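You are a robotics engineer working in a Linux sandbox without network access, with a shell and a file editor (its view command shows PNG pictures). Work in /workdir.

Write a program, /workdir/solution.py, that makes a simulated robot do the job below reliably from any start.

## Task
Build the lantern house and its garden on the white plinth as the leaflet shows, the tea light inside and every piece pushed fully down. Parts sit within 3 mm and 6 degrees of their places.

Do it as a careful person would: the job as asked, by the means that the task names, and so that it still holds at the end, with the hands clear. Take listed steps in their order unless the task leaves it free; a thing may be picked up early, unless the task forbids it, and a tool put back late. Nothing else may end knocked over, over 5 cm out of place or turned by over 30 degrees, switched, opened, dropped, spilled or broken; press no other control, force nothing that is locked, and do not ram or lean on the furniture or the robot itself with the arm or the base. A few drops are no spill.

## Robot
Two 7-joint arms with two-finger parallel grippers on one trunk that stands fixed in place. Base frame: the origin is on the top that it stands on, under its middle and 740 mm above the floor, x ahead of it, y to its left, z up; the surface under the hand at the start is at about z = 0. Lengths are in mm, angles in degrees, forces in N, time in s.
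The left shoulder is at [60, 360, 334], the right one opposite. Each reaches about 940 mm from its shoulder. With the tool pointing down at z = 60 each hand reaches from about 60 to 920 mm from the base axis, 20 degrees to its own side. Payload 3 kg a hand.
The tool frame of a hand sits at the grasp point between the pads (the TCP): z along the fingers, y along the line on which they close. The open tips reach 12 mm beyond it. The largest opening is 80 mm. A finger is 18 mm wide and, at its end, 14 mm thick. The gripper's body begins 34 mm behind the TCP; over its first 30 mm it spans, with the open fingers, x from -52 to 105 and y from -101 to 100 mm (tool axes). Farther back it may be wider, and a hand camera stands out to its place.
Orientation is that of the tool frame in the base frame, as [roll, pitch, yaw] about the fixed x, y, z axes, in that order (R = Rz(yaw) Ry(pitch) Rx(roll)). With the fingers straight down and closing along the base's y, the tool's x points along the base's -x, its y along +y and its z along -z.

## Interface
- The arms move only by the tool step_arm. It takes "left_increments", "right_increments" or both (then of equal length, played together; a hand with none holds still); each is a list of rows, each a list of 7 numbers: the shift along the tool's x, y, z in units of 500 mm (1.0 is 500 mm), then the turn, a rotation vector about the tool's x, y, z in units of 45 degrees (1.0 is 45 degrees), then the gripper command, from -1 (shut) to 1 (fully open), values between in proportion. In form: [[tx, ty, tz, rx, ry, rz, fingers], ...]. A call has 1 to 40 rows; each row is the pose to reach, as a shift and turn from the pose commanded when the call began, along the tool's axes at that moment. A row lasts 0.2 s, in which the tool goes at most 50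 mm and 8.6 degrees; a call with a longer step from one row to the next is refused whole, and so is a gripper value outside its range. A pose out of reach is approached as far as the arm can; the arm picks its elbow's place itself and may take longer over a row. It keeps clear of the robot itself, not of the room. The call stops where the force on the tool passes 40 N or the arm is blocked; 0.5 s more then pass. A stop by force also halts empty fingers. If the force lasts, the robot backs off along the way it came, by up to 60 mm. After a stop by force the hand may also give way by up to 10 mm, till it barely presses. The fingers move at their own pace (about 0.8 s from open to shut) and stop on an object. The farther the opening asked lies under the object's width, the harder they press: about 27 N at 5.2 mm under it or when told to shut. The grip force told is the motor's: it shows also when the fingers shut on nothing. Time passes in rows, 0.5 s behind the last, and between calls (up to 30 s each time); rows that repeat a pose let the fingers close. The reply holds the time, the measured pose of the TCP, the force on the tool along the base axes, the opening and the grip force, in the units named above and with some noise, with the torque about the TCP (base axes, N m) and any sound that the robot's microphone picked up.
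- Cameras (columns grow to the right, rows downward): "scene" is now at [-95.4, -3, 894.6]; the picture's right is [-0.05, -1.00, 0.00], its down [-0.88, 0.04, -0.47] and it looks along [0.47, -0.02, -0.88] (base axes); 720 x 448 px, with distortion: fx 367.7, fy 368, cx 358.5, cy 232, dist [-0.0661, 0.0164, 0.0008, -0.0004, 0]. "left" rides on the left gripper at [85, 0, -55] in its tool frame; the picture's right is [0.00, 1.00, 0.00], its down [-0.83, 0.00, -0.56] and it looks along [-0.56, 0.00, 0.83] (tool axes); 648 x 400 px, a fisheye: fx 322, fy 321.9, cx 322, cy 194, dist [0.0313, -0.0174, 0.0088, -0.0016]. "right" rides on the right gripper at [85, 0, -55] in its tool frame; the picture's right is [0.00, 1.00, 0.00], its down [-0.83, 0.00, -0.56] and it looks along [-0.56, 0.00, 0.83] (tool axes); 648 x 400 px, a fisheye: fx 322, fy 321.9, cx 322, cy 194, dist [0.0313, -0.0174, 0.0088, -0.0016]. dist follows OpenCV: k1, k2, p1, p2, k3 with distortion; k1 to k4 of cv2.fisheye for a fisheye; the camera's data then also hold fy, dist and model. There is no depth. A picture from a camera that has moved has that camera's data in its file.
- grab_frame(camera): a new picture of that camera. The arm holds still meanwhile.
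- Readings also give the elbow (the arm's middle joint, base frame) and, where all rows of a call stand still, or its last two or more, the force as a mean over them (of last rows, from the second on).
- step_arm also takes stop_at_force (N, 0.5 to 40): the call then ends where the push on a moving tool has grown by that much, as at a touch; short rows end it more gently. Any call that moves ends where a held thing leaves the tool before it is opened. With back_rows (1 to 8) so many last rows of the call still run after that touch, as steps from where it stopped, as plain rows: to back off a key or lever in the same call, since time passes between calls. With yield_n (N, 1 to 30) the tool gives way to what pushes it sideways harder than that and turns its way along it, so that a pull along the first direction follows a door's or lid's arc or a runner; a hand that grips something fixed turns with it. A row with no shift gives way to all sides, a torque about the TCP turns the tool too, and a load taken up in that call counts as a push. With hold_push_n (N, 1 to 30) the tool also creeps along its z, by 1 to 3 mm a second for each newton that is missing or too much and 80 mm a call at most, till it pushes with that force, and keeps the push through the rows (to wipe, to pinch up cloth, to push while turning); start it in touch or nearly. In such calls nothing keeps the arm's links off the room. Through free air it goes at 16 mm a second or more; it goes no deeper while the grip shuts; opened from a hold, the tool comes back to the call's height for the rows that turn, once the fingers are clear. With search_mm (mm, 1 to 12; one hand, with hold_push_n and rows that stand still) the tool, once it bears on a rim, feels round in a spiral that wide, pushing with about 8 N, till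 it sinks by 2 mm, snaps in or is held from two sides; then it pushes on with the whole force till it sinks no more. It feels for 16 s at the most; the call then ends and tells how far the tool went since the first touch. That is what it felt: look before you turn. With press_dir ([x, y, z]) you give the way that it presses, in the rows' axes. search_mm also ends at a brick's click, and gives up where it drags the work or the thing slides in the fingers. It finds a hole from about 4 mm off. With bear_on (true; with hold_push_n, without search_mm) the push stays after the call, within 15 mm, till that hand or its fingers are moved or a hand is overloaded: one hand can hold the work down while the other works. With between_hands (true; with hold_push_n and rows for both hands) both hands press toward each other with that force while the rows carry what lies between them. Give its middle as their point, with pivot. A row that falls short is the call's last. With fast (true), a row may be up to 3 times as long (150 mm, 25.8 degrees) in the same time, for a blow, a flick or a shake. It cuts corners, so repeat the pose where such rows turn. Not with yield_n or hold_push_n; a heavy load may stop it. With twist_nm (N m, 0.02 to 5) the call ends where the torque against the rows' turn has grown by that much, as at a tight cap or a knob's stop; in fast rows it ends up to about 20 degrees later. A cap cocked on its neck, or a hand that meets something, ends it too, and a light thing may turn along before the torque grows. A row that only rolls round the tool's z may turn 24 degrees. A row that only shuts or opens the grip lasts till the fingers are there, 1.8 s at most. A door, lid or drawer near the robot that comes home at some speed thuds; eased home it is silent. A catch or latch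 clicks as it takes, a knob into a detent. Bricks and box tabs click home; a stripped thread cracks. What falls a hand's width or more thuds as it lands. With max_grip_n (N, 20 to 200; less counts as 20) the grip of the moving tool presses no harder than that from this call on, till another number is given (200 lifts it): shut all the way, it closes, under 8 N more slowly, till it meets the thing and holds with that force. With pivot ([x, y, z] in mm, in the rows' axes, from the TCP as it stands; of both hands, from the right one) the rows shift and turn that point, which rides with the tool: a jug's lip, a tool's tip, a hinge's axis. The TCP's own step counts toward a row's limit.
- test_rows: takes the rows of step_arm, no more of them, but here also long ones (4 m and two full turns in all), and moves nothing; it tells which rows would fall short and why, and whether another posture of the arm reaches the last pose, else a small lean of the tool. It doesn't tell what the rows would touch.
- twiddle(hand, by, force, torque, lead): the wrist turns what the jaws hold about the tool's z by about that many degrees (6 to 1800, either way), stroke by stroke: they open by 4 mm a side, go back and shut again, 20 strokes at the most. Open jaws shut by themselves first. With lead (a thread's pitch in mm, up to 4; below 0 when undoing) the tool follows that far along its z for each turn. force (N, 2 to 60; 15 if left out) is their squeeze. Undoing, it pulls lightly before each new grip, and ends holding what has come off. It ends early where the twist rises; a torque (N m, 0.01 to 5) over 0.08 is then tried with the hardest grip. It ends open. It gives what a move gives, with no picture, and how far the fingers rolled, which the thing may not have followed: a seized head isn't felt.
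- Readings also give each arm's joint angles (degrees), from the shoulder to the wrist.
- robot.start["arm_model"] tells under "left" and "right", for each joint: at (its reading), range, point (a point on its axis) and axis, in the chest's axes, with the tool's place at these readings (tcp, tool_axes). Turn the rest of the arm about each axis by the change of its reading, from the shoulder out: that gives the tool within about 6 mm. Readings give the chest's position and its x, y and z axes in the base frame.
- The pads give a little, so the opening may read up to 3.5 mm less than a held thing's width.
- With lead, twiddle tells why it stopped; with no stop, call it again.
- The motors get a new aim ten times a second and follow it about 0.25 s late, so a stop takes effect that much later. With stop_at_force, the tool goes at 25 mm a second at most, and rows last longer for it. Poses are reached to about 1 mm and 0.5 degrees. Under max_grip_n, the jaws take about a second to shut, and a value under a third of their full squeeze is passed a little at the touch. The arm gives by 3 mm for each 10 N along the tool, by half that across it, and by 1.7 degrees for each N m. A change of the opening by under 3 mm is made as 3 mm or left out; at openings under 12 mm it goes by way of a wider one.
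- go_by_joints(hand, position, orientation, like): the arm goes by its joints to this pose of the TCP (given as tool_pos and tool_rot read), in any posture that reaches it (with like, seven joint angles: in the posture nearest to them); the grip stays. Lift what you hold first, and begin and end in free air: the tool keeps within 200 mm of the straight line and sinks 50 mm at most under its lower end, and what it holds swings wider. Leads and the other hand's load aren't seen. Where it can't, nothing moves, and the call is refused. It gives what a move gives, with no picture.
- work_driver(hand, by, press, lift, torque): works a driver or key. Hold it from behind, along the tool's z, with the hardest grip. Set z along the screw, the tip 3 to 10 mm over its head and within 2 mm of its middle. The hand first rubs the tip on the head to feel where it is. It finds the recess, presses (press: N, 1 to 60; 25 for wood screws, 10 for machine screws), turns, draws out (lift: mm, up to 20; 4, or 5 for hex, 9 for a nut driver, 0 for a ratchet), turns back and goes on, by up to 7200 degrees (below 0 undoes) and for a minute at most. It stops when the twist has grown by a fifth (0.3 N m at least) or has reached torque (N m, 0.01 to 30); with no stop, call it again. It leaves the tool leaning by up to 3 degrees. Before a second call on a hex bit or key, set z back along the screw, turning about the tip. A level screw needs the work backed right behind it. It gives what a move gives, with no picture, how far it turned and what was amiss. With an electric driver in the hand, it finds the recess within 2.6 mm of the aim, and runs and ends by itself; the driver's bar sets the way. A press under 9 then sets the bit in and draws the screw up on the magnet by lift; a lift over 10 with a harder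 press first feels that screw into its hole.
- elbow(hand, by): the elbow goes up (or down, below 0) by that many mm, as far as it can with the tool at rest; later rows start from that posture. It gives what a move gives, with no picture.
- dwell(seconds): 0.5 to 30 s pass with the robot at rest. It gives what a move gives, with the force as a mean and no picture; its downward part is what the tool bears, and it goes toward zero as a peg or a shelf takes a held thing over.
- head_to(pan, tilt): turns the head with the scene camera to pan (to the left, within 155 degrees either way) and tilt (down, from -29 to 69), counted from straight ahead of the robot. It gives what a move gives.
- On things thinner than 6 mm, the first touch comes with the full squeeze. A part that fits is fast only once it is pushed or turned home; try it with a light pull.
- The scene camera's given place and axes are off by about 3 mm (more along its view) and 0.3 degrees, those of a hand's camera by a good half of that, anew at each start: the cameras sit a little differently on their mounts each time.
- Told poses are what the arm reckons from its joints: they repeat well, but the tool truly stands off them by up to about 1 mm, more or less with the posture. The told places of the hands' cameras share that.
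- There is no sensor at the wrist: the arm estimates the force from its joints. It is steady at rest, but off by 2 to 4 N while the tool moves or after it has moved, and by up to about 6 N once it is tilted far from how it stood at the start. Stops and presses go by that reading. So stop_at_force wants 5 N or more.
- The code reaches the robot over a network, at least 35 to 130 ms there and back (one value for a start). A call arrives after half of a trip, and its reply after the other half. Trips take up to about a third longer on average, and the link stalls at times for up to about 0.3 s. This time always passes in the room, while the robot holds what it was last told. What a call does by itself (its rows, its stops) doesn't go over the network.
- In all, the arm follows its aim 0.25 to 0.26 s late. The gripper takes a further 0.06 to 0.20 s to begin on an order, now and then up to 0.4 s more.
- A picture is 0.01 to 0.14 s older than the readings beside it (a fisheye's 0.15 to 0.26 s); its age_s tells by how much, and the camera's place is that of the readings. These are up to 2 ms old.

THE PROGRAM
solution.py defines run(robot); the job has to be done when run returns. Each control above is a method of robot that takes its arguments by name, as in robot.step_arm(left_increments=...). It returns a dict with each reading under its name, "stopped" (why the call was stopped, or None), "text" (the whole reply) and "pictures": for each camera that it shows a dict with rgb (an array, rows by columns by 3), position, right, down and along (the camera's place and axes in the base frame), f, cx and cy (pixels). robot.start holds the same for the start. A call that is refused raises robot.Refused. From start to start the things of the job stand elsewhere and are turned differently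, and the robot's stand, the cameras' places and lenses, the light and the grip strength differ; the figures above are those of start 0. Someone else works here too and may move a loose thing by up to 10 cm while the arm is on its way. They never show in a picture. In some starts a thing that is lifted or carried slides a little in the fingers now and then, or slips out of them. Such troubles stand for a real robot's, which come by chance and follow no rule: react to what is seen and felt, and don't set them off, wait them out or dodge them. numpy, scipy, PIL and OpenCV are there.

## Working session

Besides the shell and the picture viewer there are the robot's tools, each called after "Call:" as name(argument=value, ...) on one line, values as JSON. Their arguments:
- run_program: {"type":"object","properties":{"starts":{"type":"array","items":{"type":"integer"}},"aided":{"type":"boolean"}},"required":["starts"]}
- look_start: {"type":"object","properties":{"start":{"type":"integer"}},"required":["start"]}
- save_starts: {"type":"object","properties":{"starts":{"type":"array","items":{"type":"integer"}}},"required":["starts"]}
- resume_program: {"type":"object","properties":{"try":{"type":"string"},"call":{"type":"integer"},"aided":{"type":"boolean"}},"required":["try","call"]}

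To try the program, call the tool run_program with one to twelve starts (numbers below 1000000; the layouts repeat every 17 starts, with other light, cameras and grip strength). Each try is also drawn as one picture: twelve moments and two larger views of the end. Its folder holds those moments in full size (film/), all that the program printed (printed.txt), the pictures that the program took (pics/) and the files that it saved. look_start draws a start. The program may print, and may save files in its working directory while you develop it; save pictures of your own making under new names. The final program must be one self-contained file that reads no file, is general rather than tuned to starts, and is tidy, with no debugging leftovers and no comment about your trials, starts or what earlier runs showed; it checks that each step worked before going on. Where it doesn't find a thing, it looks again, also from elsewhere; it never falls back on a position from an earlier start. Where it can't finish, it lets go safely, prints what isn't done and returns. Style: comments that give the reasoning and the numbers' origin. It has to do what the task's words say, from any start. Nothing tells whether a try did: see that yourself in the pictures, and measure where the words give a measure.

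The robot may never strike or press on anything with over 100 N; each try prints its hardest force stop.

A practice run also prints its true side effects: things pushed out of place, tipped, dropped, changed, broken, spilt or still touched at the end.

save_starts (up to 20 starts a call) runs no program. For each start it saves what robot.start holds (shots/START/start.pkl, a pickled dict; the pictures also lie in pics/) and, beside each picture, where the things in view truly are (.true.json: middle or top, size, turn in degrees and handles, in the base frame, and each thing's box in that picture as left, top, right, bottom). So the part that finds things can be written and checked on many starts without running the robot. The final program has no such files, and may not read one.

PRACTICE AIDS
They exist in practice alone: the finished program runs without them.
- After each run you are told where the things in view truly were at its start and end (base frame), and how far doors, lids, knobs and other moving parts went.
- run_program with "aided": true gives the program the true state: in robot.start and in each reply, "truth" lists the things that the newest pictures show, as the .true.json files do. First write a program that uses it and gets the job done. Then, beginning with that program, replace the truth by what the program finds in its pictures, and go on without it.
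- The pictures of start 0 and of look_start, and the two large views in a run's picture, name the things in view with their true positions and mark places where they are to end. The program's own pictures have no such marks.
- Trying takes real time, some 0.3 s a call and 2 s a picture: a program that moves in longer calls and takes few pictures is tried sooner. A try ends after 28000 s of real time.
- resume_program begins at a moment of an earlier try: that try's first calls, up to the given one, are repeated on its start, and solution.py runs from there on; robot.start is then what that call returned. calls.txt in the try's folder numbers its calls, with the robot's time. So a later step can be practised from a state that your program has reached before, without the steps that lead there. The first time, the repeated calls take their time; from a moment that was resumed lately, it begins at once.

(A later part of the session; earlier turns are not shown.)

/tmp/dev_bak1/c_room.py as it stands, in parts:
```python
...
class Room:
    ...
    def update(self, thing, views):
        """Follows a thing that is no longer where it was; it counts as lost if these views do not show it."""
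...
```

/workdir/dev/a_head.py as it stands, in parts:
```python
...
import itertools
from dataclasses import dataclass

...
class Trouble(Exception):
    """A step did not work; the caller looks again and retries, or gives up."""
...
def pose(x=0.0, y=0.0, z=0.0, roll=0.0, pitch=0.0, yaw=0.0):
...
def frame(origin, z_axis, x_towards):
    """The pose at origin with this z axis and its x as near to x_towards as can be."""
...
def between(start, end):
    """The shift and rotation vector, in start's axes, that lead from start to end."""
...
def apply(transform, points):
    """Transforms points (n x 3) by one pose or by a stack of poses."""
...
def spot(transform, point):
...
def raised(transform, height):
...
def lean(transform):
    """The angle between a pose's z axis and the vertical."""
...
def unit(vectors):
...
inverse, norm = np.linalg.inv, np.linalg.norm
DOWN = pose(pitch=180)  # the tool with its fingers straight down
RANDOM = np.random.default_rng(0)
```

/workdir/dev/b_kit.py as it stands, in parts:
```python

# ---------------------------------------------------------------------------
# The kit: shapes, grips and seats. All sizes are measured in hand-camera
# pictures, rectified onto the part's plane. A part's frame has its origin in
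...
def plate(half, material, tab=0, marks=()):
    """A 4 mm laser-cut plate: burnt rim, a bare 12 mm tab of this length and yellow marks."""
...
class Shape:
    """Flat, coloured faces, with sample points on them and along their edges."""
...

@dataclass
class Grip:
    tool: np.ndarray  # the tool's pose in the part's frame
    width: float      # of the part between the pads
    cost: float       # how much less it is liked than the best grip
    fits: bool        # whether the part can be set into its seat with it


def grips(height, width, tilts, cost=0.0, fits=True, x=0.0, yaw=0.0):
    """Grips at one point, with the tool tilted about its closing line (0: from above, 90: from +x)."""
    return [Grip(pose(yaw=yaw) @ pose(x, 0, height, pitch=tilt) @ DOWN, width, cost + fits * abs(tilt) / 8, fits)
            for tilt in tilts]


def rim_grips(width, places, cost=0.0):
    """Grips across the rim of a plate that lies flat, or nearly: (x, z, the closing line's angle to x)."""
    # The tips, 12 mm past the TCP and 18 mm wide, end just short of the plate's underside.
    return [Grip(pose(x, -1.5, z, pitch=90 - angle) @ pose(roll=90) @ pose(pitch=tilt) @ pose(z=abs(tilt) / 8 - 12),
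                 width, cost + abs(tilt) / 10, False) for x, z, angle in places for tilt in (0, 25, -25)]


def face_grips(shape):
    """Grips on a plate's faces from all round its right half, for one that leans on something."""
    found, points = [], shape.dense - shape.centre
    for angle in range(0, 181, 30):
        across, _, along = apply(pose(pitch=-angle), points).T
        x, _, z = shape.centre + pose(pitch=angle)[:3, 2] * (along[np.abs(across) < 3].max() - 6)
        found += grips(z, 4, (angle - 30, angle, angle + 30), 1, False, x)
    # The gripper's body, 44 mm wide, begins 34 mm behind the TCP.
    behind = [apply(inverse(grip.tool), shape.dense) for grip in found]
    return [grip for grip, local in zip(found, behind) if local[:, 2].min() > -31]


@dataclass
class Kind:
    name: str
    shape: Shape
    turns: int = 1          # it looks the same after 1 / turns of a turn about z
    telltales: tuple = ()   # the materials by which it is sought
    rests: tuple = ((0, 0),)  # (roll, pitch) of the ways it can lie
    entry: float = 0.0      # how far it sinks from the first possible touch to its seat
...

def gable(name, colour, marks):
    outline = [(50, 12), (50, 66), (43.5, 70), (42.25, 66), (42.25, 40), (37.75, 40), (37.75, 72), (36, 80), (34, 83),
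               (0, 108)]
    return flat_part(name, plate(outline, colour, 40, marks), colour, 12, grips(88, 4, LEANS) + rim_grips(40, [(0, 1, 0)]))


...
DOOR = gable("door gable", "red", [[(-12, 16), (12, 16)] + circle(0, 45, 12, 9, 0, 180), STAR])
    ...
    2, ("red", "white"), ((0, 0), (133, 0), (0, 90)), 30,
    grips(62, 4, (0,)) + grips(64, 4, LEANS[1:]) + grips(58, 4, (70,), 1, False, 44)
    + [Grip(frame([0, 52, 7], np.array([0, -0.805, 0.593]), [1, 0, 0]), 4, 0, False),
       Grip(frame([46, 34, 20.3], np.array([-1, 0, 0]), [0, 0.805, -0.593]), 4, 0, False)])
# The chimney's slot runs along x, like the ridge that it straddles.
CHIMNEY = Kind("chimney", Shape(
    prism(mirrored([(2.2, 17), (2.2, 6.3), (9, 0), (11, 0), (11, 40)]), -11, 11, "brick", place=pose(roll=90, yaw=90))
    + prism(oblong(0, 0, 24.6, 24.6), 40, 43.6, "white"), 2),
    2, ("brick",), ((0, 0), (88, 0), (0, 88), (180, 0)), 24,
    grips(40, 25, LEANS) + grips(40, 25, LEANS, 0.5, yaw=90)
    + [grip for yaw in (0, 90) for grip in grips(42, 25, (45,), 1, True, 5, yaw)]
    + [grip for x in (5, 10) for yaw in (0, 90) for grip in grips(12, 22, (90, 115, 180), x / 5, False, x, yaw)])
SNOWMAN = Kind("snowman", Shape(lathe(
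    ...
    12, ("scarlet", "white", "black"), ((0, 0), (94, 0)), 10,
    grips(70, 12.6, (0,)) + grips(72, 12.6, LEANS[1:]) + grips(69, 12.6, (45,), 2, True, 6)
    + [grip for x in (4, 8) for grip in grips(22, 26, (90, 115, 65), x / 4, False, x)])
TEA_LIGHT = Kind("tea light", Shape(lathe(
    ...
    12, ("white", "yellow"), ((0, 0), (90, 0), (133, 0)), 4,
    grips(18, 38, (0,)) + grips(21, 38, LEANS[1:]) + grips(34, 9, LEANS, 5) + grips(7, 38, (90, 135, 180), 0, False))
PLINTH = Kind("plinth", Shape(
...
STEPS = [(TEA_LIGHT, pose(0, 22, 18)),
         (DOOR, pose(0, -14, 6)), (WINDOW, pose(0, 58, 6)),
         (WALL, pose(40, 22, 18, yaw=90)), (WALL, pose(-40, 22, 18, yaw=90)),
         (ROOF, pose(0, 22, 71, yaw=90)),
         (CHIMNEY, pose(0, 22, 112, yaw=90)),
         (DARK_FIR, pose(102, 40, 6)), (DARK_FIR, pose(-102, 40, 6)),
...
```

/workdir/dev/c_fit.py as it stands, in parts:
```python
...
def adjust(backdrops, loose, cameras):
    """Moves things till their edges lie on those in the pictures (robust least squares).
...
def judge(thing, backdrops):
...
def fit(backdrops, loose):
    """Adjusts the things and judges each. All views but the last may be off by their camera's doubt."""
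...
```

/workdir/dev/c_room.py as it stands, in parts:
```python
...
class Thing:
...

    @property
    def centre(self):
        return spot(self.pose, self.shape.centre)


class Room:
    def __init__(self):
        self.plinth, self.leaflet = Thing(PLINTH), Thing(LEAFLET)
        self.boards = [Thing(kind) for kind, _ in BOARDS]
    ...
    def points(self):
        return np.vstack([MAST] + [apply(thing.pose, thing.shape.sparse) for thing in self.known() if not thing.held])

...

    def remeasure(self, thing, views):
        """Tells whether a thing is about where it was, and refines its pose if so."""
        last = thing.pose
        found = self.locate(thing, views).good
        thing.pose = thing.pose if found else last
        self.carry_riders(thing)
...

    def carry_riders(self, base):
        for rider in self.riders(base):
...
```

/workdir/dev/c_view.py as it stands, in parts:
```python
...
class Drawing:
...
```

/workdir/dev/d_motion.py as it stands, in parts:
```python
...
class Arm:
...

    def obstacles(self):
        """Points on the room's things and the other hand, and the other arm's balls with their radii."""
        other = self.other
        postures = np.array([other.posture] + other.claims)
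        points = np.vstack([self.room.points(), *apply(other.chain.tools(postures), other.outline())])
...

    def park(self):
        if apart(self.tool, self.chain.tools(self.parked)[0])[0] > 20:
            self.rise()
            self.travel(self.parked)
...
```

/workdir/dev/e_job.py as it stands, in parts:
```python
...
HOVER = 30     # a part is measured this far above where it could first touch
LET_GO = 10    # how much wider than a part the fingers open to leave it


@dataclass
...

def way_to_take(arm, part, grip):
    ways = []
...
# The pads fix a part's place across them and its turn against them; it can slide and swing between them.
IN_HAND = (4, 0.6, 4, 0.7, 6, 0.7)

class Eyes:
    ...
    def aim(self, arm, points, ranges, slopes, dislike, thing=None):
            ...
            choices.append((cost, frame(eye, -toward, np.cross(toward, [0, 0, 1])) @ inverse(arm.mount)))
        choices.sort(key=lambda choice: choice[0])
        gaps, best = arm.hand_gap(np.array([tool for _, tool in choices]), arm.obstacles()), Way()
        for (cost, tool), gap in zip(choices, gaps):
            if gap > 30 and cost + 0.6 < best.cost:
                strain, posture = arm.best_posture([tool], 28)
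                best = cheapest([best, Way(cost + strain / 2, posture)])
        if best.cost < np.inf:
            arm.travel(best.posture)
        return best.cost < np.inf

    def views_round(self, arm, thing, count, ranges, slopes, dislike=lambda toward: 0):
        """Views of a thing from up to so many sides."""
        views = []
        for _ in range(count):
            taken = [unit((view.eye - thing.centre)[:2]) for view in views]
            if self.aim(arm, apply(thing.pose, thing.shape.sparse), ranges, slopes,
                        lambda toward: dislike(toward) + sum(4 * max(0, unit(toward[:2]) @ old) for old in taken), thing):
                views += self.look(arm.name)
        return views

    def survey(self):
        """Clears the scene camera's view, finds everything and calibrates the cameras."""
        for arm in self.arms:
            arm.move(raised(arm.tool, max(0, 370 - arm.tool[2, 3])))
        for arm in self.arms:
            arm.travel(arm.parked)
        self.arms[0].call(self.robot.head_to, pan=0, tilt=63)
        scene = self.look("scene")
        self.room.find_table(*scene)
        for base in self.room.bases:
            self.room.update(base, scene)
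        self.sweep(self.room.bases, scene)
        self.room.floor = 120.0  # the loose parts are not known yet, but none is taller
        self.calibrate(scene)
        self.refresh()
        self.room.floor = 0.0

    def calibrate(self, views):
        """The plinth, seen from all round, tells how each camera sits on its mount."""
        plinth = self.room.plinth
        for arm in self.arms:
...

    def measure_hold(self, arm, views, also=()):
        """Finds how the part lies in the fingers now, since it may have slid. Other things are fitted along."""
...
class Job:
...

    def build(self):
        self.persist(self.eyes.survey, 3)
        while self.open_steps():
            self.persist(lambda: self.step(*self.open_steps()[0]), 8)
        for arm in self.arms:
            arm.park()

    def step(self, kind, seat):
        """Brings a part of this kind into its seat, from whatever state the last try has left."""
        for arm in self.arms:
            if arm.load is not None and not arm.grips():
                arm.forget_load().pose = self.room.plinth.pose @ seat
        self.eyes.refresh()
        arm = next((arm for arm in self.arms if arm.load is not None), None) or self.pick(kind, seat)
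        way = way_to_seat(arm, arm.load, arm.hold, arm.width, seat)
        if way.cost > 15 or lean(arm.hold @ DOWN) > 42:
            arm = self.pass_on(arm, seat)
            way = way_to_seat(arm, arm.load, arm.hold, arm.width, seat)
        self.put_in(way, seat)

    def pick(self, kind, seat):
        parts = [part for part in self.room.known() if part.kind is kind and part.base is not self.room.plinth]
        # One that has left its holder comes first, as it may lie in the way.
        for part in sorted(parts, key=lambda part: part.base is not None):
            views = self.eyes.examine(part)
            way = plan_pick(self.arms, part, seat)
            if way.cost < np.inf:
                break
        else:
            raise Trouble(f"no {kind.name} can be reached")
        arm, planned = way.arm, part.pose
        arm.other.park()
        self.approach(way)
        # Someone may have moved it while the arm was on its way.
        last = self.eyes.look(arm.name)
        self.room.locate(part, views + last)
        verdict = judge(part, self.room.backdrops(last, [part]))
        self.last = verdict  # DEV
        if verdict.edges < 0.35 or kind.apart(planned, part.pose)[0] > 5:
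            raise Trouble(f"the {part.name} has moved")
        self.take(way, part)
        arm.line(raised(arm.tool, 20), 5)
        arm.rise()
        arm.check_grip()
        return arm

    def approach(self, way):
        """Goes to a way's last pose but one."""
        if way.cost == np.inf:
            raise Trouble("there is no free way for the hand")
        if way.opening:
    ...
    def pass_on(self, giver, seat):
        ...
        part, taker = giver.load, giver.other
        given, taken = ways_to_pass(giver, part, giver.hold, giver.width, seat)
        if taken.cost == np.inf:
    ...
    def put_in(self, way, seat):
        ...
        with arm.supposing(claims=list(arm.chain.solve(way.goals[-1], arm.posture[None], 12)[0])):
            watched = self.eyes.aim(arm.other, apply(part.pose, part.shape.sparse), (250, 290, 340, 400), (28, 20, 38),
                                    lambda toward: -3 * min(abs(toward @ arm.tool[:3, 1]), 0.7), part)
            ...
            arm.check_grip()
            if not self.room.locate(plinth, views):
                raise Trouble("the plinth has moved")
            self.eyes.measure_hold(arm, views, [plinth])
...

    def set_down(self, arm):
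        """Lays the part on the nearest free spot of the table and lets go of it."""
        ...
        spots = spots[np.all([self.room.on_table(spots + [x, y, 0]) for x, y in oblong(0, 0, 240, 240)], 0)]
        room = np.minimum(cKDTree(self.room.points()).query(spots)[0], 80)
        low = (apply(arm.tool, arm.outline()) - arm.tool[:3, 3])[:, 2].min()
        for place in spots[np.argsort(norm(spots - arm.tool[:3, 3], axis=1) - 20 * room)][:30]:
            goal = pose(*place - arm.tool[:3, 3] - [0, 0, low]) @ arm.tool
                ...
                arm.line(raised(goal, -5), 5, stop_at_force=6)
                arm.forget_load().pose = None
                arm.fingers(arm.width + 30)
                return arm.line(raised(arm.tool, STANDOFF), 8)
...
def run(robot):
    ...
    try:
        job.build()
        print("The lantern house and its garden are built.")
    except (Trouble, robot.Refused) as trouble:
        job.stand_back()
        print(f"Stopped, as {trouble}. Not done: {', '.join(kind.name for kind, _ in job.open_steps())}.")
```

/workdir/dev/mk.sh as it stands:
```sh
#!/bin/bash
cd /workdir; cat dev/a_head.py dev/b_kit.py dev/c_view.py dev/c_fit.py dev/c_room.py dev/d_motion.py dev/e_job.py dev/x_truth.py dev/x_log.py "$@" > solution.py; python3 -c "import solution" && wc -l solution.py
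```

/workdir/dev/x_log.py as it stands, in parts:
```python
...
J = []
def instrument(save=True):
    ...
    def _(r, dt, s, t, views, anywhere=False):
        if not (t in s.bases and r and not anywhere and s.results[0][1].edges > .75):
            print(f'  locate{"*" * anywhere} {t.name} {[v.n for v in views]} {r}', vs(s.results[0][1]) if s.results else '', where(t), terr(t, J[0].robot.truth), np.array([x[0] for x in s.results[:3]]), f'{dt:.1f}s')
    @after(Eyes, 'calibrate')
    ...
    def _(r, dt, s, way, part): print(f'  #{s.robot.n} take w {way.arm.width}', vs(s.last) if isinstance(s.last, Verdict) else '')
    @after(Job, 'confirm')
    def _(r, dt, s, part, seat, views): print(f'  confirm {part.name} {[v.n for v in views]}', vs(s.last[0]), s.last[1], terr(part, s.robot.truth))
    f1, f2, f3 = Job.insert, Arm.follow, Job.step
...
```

```bash
cd /workdir && cat > /tmp/ed.py <<'EOF'
from sub import *
cut('b_kit.py','@dataclass\nclass Grip:','def gable(', '''@dataclass
class Grip:
    tool: np.ndarray  # the tool's pose in the part's frame
    width: float      # of the part between the pads
    cost: float       # how much less it is liked than the best grip


def grips(height, width, tilts, cost=0.0, x=0.0, yaw=0.0):
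    """Grips at one point, with the tool tilted about its closing line (0: from above, 90: from +x)."""
    return [Grip(pose(yaw=yaw) @ pose(x, 0, height, pitch=tilt) @ DOWN, width, cost) for tilt in tilts]


def rim_grips(width, places, cost=0.0):
    """Grips across the rim of a plate that lies flat, or nearly: (x, z, the closing line's angle to x)."""
    # The tips, 12 mm past the TCP and 18 mm wide, end just short of the plate's underside.
    return [Grip(pose(side * x, -1.5, z, pitch=90 - side * angle) @ pose(roll=90) @ pose(pitch=tilt)
                 @ pose(z=abs(tilt) / 8 - 12), width, cost + abs(tilt) / 10)
            for x, z, angle in places for side in (1, -1) for tilt in (0, 25, -25)]


def face_grips(shape):
    """Grips on a plate's faces from all round its right half, for one that leans on something."""
    found, points = [], shape.dense - shape.centre
    for angle in range(0, 181, 30):
        across, _, along = apply(pose(pitch=-angle), points).T
        x, _, z = shape.centre + pose(pitch=angle)[:3, 2] * (along[np.abs(across) < 3].max() - 6)
        found += grips(z, 4, (angle - 30, angle, angle + 30), 1.5, x)
    # The gripper's body, 44 mm wide, begins 34 mm behind the TCP.
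    behind = [apply(inverse(grip.tool), shape.dense) for grip in found]
    return [grip for grip, local in zip(found, behind) if local[:, 2].min() > -31]


@dataclass
class Kind:
    name: str
    shape: Shape
    turns: int = 1            # it looks the same after 1 / turns of a turn about z
    telltales: tuple = ()     # the materials by which it is sought
    rests: tuple = ((0, 0),)  # (roll, pitch) of the ways it can lie
    entry: float = 0.0        # how far it sinks from the first possible touch to its seat
    grips: tuple = ()

    def __post_init__(self):
        """Each grip also serves on the part's twin sides, and with the hand turned round."""
        variants = [Grip(twin @ grip.tool @ pose(yaw=yaw), grip.width, grip.cost)
                    for grip in self.grips for twin in self.twins() for yaw in (0, 180)]
        self.grips = list({tuple(grip.tool.round(2).flat): grip for grip in variants}.values())

    def twins(self):
        return [pose(yaw=360 * i / self.turns) for i in range(self.turns)]

    def apart(self, first, second):
        """Distance between the middles and angle between two poses, not counting turns that change nothing."""
        distance = norm(spot(first, self.shape.centre) - spot(second, self.shape.centre))
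        if self.turns > 2:
            return distance, lean(inverse(first) @ second)
        return distance, min(apart(first @ twin, second)[1] for twin in self.twins())


LEANS = (0, 15, 30)


def flat_part(name, faces, telltale, entry, own_grips):
    shape = Shape(faces)
    return Kind(name, shape, 2, (telltale,), ((0, 0), (90, 0)), entry, own_grips + face_grips(shape))


''')
sub('b_kit.py',
('''    return flat_part(name, plate(outline, colour, 40, marks), colour, 12, grips(88, 4, LEANS) + rim_grips(40, [(0, 1, 0)]))''',
'''    return flat_part(name, plate(outline, colour, 40, marks), colour, 12,
                     grips(88, 4, LEANS) + rim_grips(40, [(0, 1, 0)]) + rim_grips(58, [(49, 41, 90)], 2))'''),
('grips(58, 4, (70,), 1, False, 44)','grips(58, 4, (70,), 1, 44)'),
('[1, 0, 0]), 4, 0, False),','[1, 0, 0]), 4, 0)]'),
('''       Grip(frame([46, 34, 20.3], np.array([-1, 0, 0]), [0, 0.805, -0.593]), 4, 0, False)])''',
'''    + [Grip(frame([46 * end, 34, 20.3], np.array([-end, 0, 0]), [0, 0.805, -0.593]), 4, 0) for end in (1, -1)])'''),
('grips(42, 25, (45,), 1, True, 5, yaw)','grips(42, 25, (45,), 1, 5, yaw)'),
('x / 5, False, x, yaw)','x / 5, x, yaw)'),
('(45,), 2, True, 6)','(45,), 2, 6)'),
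('x / 4, False, x)','x / 4, x)'),
('(90, 135, 180), 0, False))','(90, 135, 180)))'),
)
sub('c_room.py',
('''    @property
    def centre(self):
        return spot(self.pose, self.shape.centre)
''','''    @property
    def centre(self):
        return spot(self.pose, self.shape.centre)

    @property
    def points(self):
        return apply(self.pose, self.shape.sparse)
'''),
('[apply(thing.pose, thing.shape.sparse) for thing in self.known() if not thing.held]','[thing.points for thing in self.known() if not thing.held]'),
('''    def remeasure(self, thing, views):
        """Tells whether a thing is about where it was, and refines its pose if so."""
        last = thing.pose
        found = self.locate(thing, views).good
''','''    def remeasure(self, thing, views, anywhere=False):
        """Tells whether the views show a thing; only then is its pose changed."""
        last = thing.pose
        found = self.locate(thing, views, anywhere).good
'''),
('''    def carry_riders(self, base):''','''    def stays(self, thing, views):
        """False if a thing should show in the views and does not. From afar, thin parts show few of their edges."""
        verdict = judge(thing, self.backdrops(views, [thing]))
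        return verdict.seen < 0.4 or verdict.edges > (0.3 if thing in self.parts else 0.5)

    def sits(self, part, views):
        """Whether a part sits in its place, by a little less than the 3 mm and 6 degrees allowed; None if unclear."""
        base = part.base
        self.remeasure(base, views)
        self.remeasure(part, views)
        verdict = fit(self.backdrops(views, [part, base]),
                      {part: (pose(*part.centre), AT_REST), base: (base.pose, ON_TABLE)})[part]
        measured = part.pose
        self.carry_riders(base)
        distance, angle = part.kind.apart(measured, part.pose)
        self.last = verdict, between(part.pose, measured), distance  # DEV
        if verdict.good:
            part.pose = measured
            return bool(distance < 2.5 and angle < 5)
        return False if verdict.seen > 0.4 and verdict.edges < 0.4 else None

    def carry_riders(self, base):'''))
sub('d_motion.py',
('''    def park(self):
        if apart(''','''    def park(self):
        """Takes an empty hand out of the way."""
        if self.load is None and apart('''))

cut('e_job.py','def way_to_take(','# ---------------------------------------------------------------------------\n# Looking','''def roomy_grips(room, part):
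    """(cost, grip, opening) for each grip that there is room for round the part, the best first."""
    points, found = room.fine_points(part, part.centre, 260), []
    for grip in part.kind.grips:
        tool = part.pose @ grip.tool
        if lean(tool @ DOWN) < 65:
            passed = [tool @ pose(z=-back) for back in (0, 15, 30, STANDOFF)] + [raised(tool, 20), raised(tool, 45)]
            # 10 mm a side forgive any error of measurement; 4 mm still do where there is no room.
            tight, opening = min((tightness(points, grip.width + play, passed) + cost, grip.width + play)
                                 for play, cost in ((20, 0), (8, 1)))
            if tight < np.inf:
                found.append((tight + grip.cost + lean(tool @ DOWN) / 30, grip, opening))
    return sorted(found, key=lambda entry: entry[0])


def way_to_take(arm, part, cost, grip, opening):
    tool = part.pose @ grip.tool
    with arm.supposing(width=opening):
        goals = arm.way_in([tool @ pose(z=-STANDOFF), tool])
        strain, posture = arm.best_posture(goals)
    return Way(cost + strain, posture, goals, arm, inverse(grip.tool), grip.width, opening)


def way_to_seat(arm, part, hold, width, seat):
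    """The way to set a part into its seat. Pushed from the side or off its middle, it would swing in the fingers."""
    ways, seat = [], arm.room.plinth.pose @ seat
    slant, lever = lean(hold @ DOWN), norm(inverse(hold)[:2, 3])
    if slant > 55:
        return Way()
    points = arm.room.fine_points(part, seat[:3, 3], 260)
    for twin in part.kind.twins():
        tool = seat @ twin @ inverse(hold)
        tight = tightness(points, width + LET_GO, [raised(tool, height) for height in (0, 20, 45)])
        if tight < np.inf:
            with arm.supposing(load=part, hold=hold, width=width):
                goals = arm.way_in([raised(tool, part.kind.entry + HOVER), tool])
                cost, posture = arm.best_posture(goals)
            ways.append(Way(cost + tight + slant / 8 + lever / 10, posture, goals, arm, hold @ inverse(twin), width))
    return cheapest(ways)


def seating_grips(arm, part, seat):
    """(cost, grip) for each grip with which this arm can set the part into its seat."""
    with arm.other.supposing(posture=arm.other.parked, load=None):
        costs = [way_to_seat(arm, part, inverse(grip.tool), grip.width, seat).cost for grip in part.kind.grips]
    return [(cost + grip.cost, grip) for cost, grip in zip(costs, part.kind.grips) if cost < np.inf]


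def ways_to_pass(giver, part, hold, width, wanted):
    """The giver's way to a meeting in free air, and the taker's way there to one of the wanted grips."""
    room, best, choices = giver.room, (Way(), Way()), []
    giver_hand = box_points(np.vstack([hand_boxes(width), hand_boxes(width + LET_GO)[:4]]), 6)
    for cost, grip in wanted:
        taken = hold @ grip.tool  # the taker's tool in the giver's frame
        passed = [taken @ pose(z=-back) for back in (0, 25, STANDOFF)] + [raised(taken, 25), raised(taken, STANDOFF)]
        gap = box_gap(hand_boxes(grip.width + 20), np.vstack(apply(inverse(passed), giver_hand)))
        if gap > 3:
            choices.append((cost + max(0, 12 - gap) / 2, grip, taken[:3, 2]))
    # Best low and over bare table, where a part that slips does no harm.
    places = np.array(list(itertools.product((250, 320, 390), (-160, -80, 0, 80, 160), (170, 230, 300))), float)
    dislikes = places[:, 2] / 100 - np.minimum(cKDTree(room.points()[:, :2]).query(places[:, :2])[0], 60) / 40
    for cost, grip, toward in sorted(choices, key=lambda choice: choice[0])[:4]:
        # Both hands slant down alike toward the meeting, each from its own side.
        meeting = frame([0, 0, 0], toward - [0, 0, 1], -toward - [-0.01, 0, 1])
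        level = frame([0, 0, 0], np.array([0, giver.side, 0]), [0, 0, 1])
        for i in RANDOM.permutation(len(places))[:24]:
            if cost + dislikes[i] + 7 < best[1].cost:
                yaw, roll = RANDOM.normal(size=2) * 25
                tool = pose(*places[i], yaw=yaw) @ level @ pose(yaw=roll) @ inverse(meeting)
                best = min(best, meet(giver, part, hold, width, tool, grip, cost + dislikes[i]), key=lambda ways: ways[1].cost)
    return best


def meet(giver, part, hold, width, tool, grip, cost):
    taker, goal, opening = giver.other, tool @ hold @ grip.tool, grip.width + 20
    with giver.supposing(load=part, hold=hold, width=width), taker.supposing(posture=taker.parked, width=opening):
        given = Way(*giver.best_posture([tool, tool @ pose(z=-STANDOFF)], 25), [tool], giver)
        if given.cost == np.inf or taker.hand_gap(goal[None], taker.obstacles(False))[0] < 25:
            return Way(), Way()
        with giver.supposing(posture=given.posture):
            goals = [goal @ pose(z=-STANDOFF - 50), goal @ pose(z=-STANDOFF), goal]
            taking, posture = taker.best_posture(goals, 15)
    return given, Way(cost + given.cost + taking, posture, goals, taker, inverse(grip.tool), grip.width, opening)


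def plan_pick(arms, part, seat):
    """The best way to take a part: to seat it, else to pass it on, else at least to lay it down elsewhere."""
    best, takes = Way(), []
    for choice, arm in itertools.product(roomy_grips(arms[0].room, part), arms):
        if choice[0] + 2 < best.cost:
            with arm.other.supposing(posture=arm.other.parked):
                way = way_to_take(arm, part, *choice)
                if way.cost + 1 < best.cost:
                    takes.append(way)
                    onward = way_to_seat(arm, part, way.hold, way.width, seat)
                    best = cheapest([best, replace(way, cost=way.cost + onward.cost)])
    takes = sorted((way for way in takes if way.cost + PASSING < best.cost), key=lambda way: way.cost)[:12]
    wanted = {arm: seating_grips(arm.other, part, seat) for arm in {way.arm for way in takes}}
    for way in takes:
        if way.cost + PASSING < best.cost:
            onward = ways_to_pass(way.arm, part, way.hold, way.width, wanted[way.arm])[1]
            best = cheapest([best, replace(way, cost=way.cost + PASSING + min(onward.cost - 10, 30))])
    return best


def plan_drag(arms, part):
    """A way to set the shut fingertips on a part and draw it toward where there is more room."""
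    room, own = arms[0].room, apply(part.pose, part.shape.dense)
    points = room.fine_points(part, part.centre, 320)
    standing = cKDTree(np.vstack([MAST, points[points[:, 2] > own[:, 2].min() + 2]]))
    choices, best = [], Way()
    for bearing in range(0, 360, 30):
        shift = pose(yaw=bearing)[:3, 0] * 50
        if room.on_table(part.points + 2 * shift).all():
            gaps = [standing.query(part.points + share * shift)[0] for share in (0.2, 0.5, 1)]
            choices.append((np.mean(300 / (np.array(gaps) + 10)), shift))
    for cost, shift in sorted(choices, key=lambda choice: choice[0])[:3]:
        for _ in range(40):
            place = (part.centre + own[RANDOM.integers(len(own))]) / 2
            under = own[np.argsort(norm((own - place)[:, :2], axis=1))[:40]]
            tool = pose(*place[:2], under[:, 2].max() + 12, pitch=RANDOM.normal() * 12, yaw=RANDOM.random() * 360) @ DOWN
            passed = [raised(tool, HOVER), tool, pose(*shift / 2) @ tool, pose(*shift) @ tool]
            tight = cost + tightness(points, 0, passed) + norm(place - part.centre) / 15 + lean(tool @ DOWN) / 15
            for arm in arms:
                if tight + 2 < best.cost:
                    with arm.supposing(width=0), arm.other.supposing(posture=arm.other.parked):
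                        goals = arm.way_in(passed)
                        strain, posture = arm.best_posture(goals)
                    best = cheapest([best, Way(tight + strain, posture, goals, arm)])
    return best


''')
sub('e_job.py',("LET_GO = 10    # how much wider than a part the fingers open to leave it\n","LET_GO = 10    # how much wider than a part the fingers open to leave it\nPASSING = 20   # the cost of passing a part to the other hand; an easy way costs about 2, a very tight one 10\n"),
('IN_HAND = (4, 0.6, 4, 0.7, 6, 0.7)','''IN_HAND = (4, 0.6, 4, 1.5, 6, 1.5)
# A hand camera makes out a part up to about 150 mm from where it aims, so these spots cover the table.
SPOTS = [(x, y, 30.0) for x, y in ((200, 300), (420, -300), (420, 300), (200, -300), (400, 0), (180, 0),
                                   (560, -430), (560, 430), (330, -560), (330, 560))]'''))
sub('a_head.py',('import dataclass','import dataclass, replace'))
sub('d_motion.py',('''    def obstacles(self):
        """Points on the room's things and the other hand, and the other arm's balls with their radii."""
        other = self.other
        postures = np.array([other.posture] + other.claims)''','''    def obstacles(self, with_other=True):
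        """Points on the room's things and the other hand, and the other arm's balls with their radii."""
        other = self.other
        postures = np.array([other.posture] + other.claims if with_other else [other.parked])'''))

cut('e_job.py','        choices.sort(key=lambda choice: choice[0])\n        gaps, best','    def measure_hold','''        choices.sort(key=lambda choice: choice[0])
        gaps, ways = arm.hand_gap(np.array([tool for _, tool in choices]), arm.obstacles()), [Way()] * 2
        for (cost, tool), gap in zip(choices, gaps):
            if gap > 30 and cost + 0.6 < ways[1].cost:
                strain, posture = arm.best_posture([tool], 28)
                ways = sorted(ways + [Way(cost + strain / 2, posture)], key=lambda way: way.cost)
        for way in ways[:4]:
            with contextlib.suppress(Trouble):
                if way.cost < np.inf:
                    arm.travel(way.posture)
                    return True
        return False

    def views_round(self, arm, points, count, ranges, slopes, dislike=lambda toward: 0, thing=None):
        """Views of the points from up to so many sides."""
        views = []
        arm.other.park()
        for _ in range(count):
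            taken = [unit((view.eye - points.mean(0))[:2]) for view in views]
            if self.aim(arm, points, ranges, slopes,
                        lambda toward: dislike(toward) + sum(4 * max(0, unit(toward[:2]) @ old) for old in taken), thing):
                views += self.look(arm.name)
        return views

    def close_views(self, points, *how, **more):
        """Such views by the empty hand that is best placed for them."""
        for arm in sorted(self.arms, key=lambda arm: -arm.side * points[:, 1].mean()):
            views = [] if arm.load else self.views_round(arm, points, *how, **more)
            if views:
                return views
        return []

    def overview(self):
        for arm in self.arms:
            arm.park()
        return self.look("scene")

    def survey(self):
        """Clears the scene camera's view, finds everything and calibrates the cameras."""
        room = self.room
        for arm in self.arms:
            arm.move(raised(arm.tool, max(0, 370 - arm.tool[2, 3])))
        for arm in self.arms:
            arm.travel(arm.parked)
        self.arms[0].call(self.robot.head_to, pan=0, tilt=63)
        scene = self.look("scene")
        room.find_table(*scene)
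        for base in [base for base in room.bases if not room.remeasure(base, scene, anywhere=True)]:
            self.find(base)
        room.floor = 120.0  # the loose parts are not known yet, but none is taller
        self.calibrate(scene)
        loose = [part for part in room.parts if part.base is None]
        for part in [part for part in loose if not room.remeasure(part, scene, anywhere=True)]:
            with contextlib.suppress(Trouble):  # it is sought again when its turn comes
                self.find(part)
        room.floor = 0.0

    def calibrate(self, views):
        """The plinth, seen from all round, tells how each camera sits on its mount."""
        room, plinth = self.room, self.room.plinth
        for arm in self.arms:
            views = views + self.views_round(arm, plinth.points, 3, (270, 310), (56, 66), thing=plinth)
        doubts = {camera: camera.doubt for camera in self.cameras.values()}
        doubts.update({view: np.array([0.5, 0.5, 0.5, 0.05, 0.05, 0.05]) for view in views})
        room.remeasure(plinth, views)
        for _ in range(2):
            adjust(room.backdrops(views, [plinth]), {plinth: (plinth.pose, ON_TABLE)}, doubts)
        if not judge(plinth, room.backdrops(views, [plinth])).good:
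            for camera in self.cameras.values():
                camera.correction = np.eye(4)
            raise Trouble("the views of the plinth do not agree")
        for camera in self.cameras.values():
            camera.doubt = np.array([1, 1, 1, 0.1, 0.1, 0.1]) * (0.8 if camera.fisheye else 2)
        for base in room.bases[1:]:
            room.remeasure(base, views[:1])

    def refresh(self):
        """Checks from above that all is where it was, and follows up what is not."""
        room, scene = self.room, self.overview()
        for base in room.bases:
            if base.pose is None or not (room.stays(base, scene) or room.remeasure(base, scene, anywhere=True)):
                self.find(base)
        for part in [part for part in room.known(room.bases) if not part.held and not room.stays(part, scene)]:
            with contextlib.suppress(Trouble):
                self.examine(part)

    def inspect(self):
        """Checks from all round that the parts on the plinth still sit in their places."""
        plinth = self.room.plinth
        views = self.close_views(spot(plinth.pose, [0, 0, 50])[None], 4, (290, 330, 370), (42, 52, 62))
        for part in self.room.riders(plinth):
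            if views and self.room.sits(part, views) is False:
                self.examine(part)

    def examine(self, part):
        """Measures a part from close by, and seeks it if it is gone. Gives the views that show it."""
        if part.base is not None:
            normal = part.pose[:3, 1]
            for count in (1, 3):
                views = self.close_views(part.points, count, (200, 250, 300), (50, 38, 62),
                                         lambda toward: -3 * abs(toward @ normal), part)
                sits = self.room.sits(part, views) if views else None
                if sits or (sits is None and count > 1):
                    return views
            part.base = None
        return (part.pose is not None and self.track(part)) or self.find(part)

    def track(self, thing):
        """Close views of a thing, moved on till it lies where they aim; none if it is not in sight."""
        ranges = np.add((170, 220, 270), thing.shape.radius)
        for _ in range(3):
            aim, views = thing.centre, self.close_views(thing.points, 2, ranges, (44, 56, 68), thing=thing)
            if not views or self.room.locate(thing, views, anywhere=True).edges < 0.45:
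                break
            if norm(thing.centre - aim) < 50 and self.room.remeasure(thing, views):
                return views
        return []

    def find(self, thing):
        """Seeks a thing where the scene camera suspects it, then with a hand camera all over the table."""
        room, floor = self.room, self.room.floor
        spots = sorted(SPOTS, key=lambda place: 0 if thing.pose is None else norm(place - thing.centre))
        room.floor = max(floor, 70)  # lying about unseen, a part may be as tall as that
        try:
            for place in [None, *spots]:
                thing.pose = None
                views = self.close_views(np.array([place]), 2, (330, 420), (62, 74)) if place else self.overview()
                if views and room.locate(thing, views, anywhere=True).edges > 0.35:
                    views = self.track(thing)
                    if views:
                        return views
        finally:
            room.floor = floor
        thing.pose = None
        room.carry_riders(thing)
        raise Trouble(f"the {thing.name} is not to be seen")

''')

cut('e_job.py','    def build(self):','    def approach(','''    def build(self):
        self.persist(self.eyes.survey, 3)
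        for _ in range(len(STEPS) + 5):  # a part that is knocked out of its seat takes a further step
            self.persist(self.step, 12)
            if not self.open_steps():
                self.persist(self.eyes.inspect, 2)
            if not self.open_steps():
                return
        raise Trouble("the parts do not stay in their places")

    def step(self):
        """Brings the next part into its seat, from whatever state the last try has left."""
        for arm in self.arms:
            if arm.load is not None and not arm.grips():
                self.follow_fall(arm)
        self.eyes.refresh()
        kind, seat = self.open_steps()[0]
        arm = next((arm for arm in self.arms if arm.load is not None), None) or self.pick(kind, seat)
        if arm.load.kind is not kind:
            self.set_down(arm)
            raise Trouble(f"the {kind.name} has to go in first")
        way = way_to_seat(arm, arm.load, arm.hold, arm.grip_width, seat)
        if way.cost > PASSING + 2:
            arm = self.pass_on(arm, seat)
            way = way_to_seat(arm, arm.load, arm.hold, arm.grip_width, seat)
        self.put_in(way, seat)

    def follow_fall(self, arm):
        """Finds a part that has slipped out, beginning under the hand, and checks what it may have hit."""
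        part = arm.forget_load()
        part.pose = self.room.settled(part, part.pose[None], at_rest=True)[0]
        near_house = norm(part.centre - self.room.plinth.centre) < 220
        arm.fingers(80 if arm.tool[2, 3] > 220 else 20)
        arm.rise()
        self.eyes.examine(part)
        if near_house:
            self.eyes.inspect()

    def pick(self, kind, seat):
        parts = [part for part in self.room.parts if part.kind is kind and part.base is not self.room.plinth]
        # One that has left its holder comes first, as it may lie in the way.
        for part in sorted(parts, key=lambda part: part.base is not None):
            views = self.eyes.examine(part)
            way = plan_pick(self.arms, part, seat)
            if way.cost < np.inf:
                break
        else:
            if part.base is None:
                self.drag(part)
            raise Trouble(f"there was no room to grip the {kind.name}")
        arm, planned = way.arm, part.pose
        arm.other.park()
        self.approach(way)
        # Someone may have moved it while the arm was on its way.
        last = self.eyes.look(arm.name)
        self.room.remeasure(part, views + last)
        verdict = judge(part, self.room.backdrops(last, [part]))
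        self.last = verdict  # DEV
        if verdict.edges < 0.35 or kind.apart(planned, part.pose)[0] > 5:
            arm.line(way.goals[0], 15)
            raise Trouble(f"the {part.name} has moved")
        self.take(way, part)
        arm.line(raised(arm.tool, 20), 5)
        arm.rise()
        arm.check_grip()
        return arm

    def drag(self, part):
        """Draws a part out of a tight spot, pressing so lightly that what it lies on stays put."""
        way = plan_drag(self.arms, part)
        if way.cost < np.inf:
            arm, (above, start, _, end) = way.arm, way.goals[-4:]
            arm.other.park()
            arm.fingers(0)
            arm.travel(way.posture)
            arm.move(above, 15)
            arm.line(raised(start, -8), 3, stop_at_force=5)
            shift = pose(*end[:3, 3] - start[:3, 3])
            arm.line(shift @ arm.tool, 2, hold_push_n=5, press_dir=(-start[2, :3]).tolist())
            arm.line(raised(arm.tool, HOVER), 8)

''')
sub('e_job.py',
('ways_to_pass(giver, part, giver.hold, giver.width, seat)','ways_to_pass(giver, part, giver.hold, giver.grip_width, seating_grips(taker, part, seat))'),
('apply(part.pose, part.shape.sparse), (250','part.points, (250'),
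('if not self.room.locate(plinth, views):\n                raise','if not self.room.remeasure(plinth, views):\n                raise'),
)
cut('e_job.py','        arm.forget_load()\n        arm.fingers(arm.width + LET_GO)','    def set_down','''        arm.forget_load()
        part.base, part.place = plinth, seat
        arm.fingers(arm.width + LET_GO)
        arm.line(raised(arm.tool, STANDOFF), 8)
        if not self.room.sits(part, self.eyes.look(*cameras)):
            arm.rise()
            self.eyes.examine(part)
        arm.other.park()
        if part.base is None:
            raise Trouble(f"the {part.name} does not sit in its place")

    def insert(self, arm, goal, entry):
        """Lowers the part and pushes it home; tells whether it went all the way down."""
        down, searched = (-goal[2, :3]).tolist(), False

        def height():
            return arm.tool[2, 3] - goal[2, 3]

        arm.move(raised(goal, entry + 15), 10)
        arm.move(raised(goal, entry + 3), 4)
        arm.line(goal, 4, stop_at_force=6)
        while height() > 2.5:
            # The plinth slides from about 5 N on, so the part is coaxed in with no more than that.
            before = height()
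            arm.follow([arm.tool] * 8, hold_push_n=5, press_dir=down)
            if height() < before - 1:
                arm.line(raised(arm.tool, -max(height(), 0)), 4, stop_at_force=6)
            elif searched:
                return False
            else:
                searched = True
                arm.follow([arm.tool] * 3, hold_push_n=10, search_mm=3, press_dir=down)
            arm.check_grip()
        arm.follow([arm.tool] * 8, hold_push_n=12, press_dir=down)
        home = height() < 2.5
        arm.line(raised(arm.tool, 2.5), 1)  # takes most of the push off; the arm has given by 3.6 mm under it
        return home

''')
sub('e_job.py',
("        room = np.minimum(cKDTree(self.room.points()).query(spots)[0], 80)","        space = np.minimum(cKDTree(self.room.points()).query(spots)[0], 80)"),
("- 20 * room)]","- 20 * space)]"),
("arm.forget_load().pose = None\n","arm.forget_load()\n"),
('''        job.build()
        print("The lantern house and its garden are built.")
    except (Trouble, robot.Refused) as trouble:
        job.stand_back()
        print(f"Stopped, as {trouble}. Not done: {', '.join(kind.name for kind, _ in job.open_steps())}.")''',
'''        job.build()
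        report = "The lantern house and its garden are built."
    except (Trouble, robot.Refused) as trouble:
        report = f"Stopped, as {trouble}. Not done: {', '.join(kind.name for kind, _ in job.open_steps())}."
    job.stand_back()
    print(report)'''))
sub('x_log.py',
('''        if not (t in s.bases and r and not anywhere and s.results[0][1].edges > .75):
            print(f'  locate{"*" * anywhere} {t.name} {[v.n for v in views]} {r}',''','''        if anywhere or not r.good or not (t in s.bases or t.base):
            print(f'  locate{"*" * anywhere} {t.name} {[v.n for v in views]} {r.good}','''),
('''    @after(Job, 'confirm')
    def _(r, dt, s, part, seat, views): print(f'  confirm {part.name} {[v.n for v in views]}', vs(s.last[0]), s.last[1], terr(part, s.robot.truth))''',
'''    @after(Room, 'sits')
    def _(r, dt, s, part, views): print(f'  {"confirm" if part.base is s.plinth else "locate"} {part.name} {[v.n for v in views]} {r}', vs(s.last[0]), s.last[1], f'{s.last[2]:.1f}', terr(part, J[0].robot.truth))
    @after(Room, 'stays')
    def _(r, dt, s, t, views): r or print(f'  ALARM {t.name} {[v.n for v in views]}', terr(t, J[0].robot.truth))
    @after(None, 'ways_to_pass')
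    def _(r, dt, *a): print(f'  pass {r[1].cost:.1f}', r[1].arm and (r[1].arm.name, r[0].goals[0][:3, 3], r[1].width, round(lean(r[1].hold @ DOWN))), f'{dt:.1f}s')
    @after(None, 'plan_drag')
    def _(r, dt, *a): print(f'  #{J[0].robot.n} drag {r.cost:.1f}', r.arm and (r.arm.name, r.goals[-3][:3, 3], r.goals[-1][:3, 3]), f'{dt:.1f}s')
    @after(Job, 'set_down')
    def _(r, dt, s, arm): print(f'  #{s.robot.n} set down at', arm.tool[:3, 3], r)'''))
EOF
PYTHONPATH=dev python3 /tmp/ed.py && dev/mk.sh && cat > /tmp/t.py <<'EOF'
print({k.name:len(k.grips) for k,_ in STEPS})
job,V=loadv('019_start1',289,292); t=part(job,CHIMNEY); print(vs(job.room.locate(t,V,True)))
def rep(job,t,seat):
    t0=time.time(); G=roomy_grips(job.room,t); print(len(G),[round(g[0],1) for g in G], round(time.time()-t0,1))
    w=plan_pick(job.arms,t,seat); print(t.name, w.cost, w.arm and (w.arm.name, w.width, lean(w.hold@DOWN), lean(w.goals[-1]@DOWN)), time.time()-t0)
    t0=time.time(); w=plan_drag(job.arms,t); print('drag', w.cost, w.arm and (w.goals[-3][:3,3], w.goals[-1][:3,3]), time.time()-t0)
rep(job,t,STEPS[6][1])
job,V=loadv('019_start6',107,110); t=part(job,DOOR); t.pose=None; t.base=None; print(vs(job.room.locate(t,V,True)), terr(t,V[-1].truth))
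rep(job,t,STEPS[1][1])
EOF
dev/o.sh /tmp/t.py
```

```text
2079 solution.py
{'tea light': 180, 'door gable': 118, 'window gable': 118, 'side wall': 154, 'roof': 26, 'chimney': 76, 'dark fir half': 118, 'pale fir half': 102, 'picket fence': 128, 'snowman': 228}
[s0.84 c0.89 g0.85 e0.82]
0 [] 0.0
chimney inf None 0.09688591957092285
drag 7.867372675317928 (array([ 556.05, -333.46,   35.52]), array([ 606.05, -333.46,   35.52])) 0.2947268486022949
[s0.96 c0.89 g0.81 e0.72] d [-0.17 -0.81 -0.19] tilt 45.7/45
2 [np.float64(4.0), np.float64(4.0)] 0.3
door gable inf None 0.8559372425079346
drag 13.380931763328496 (array([330.65, 267.68,  78.7 ]), array([373.95, 242.68,  78.7 ])) 0.3850727081298828
```

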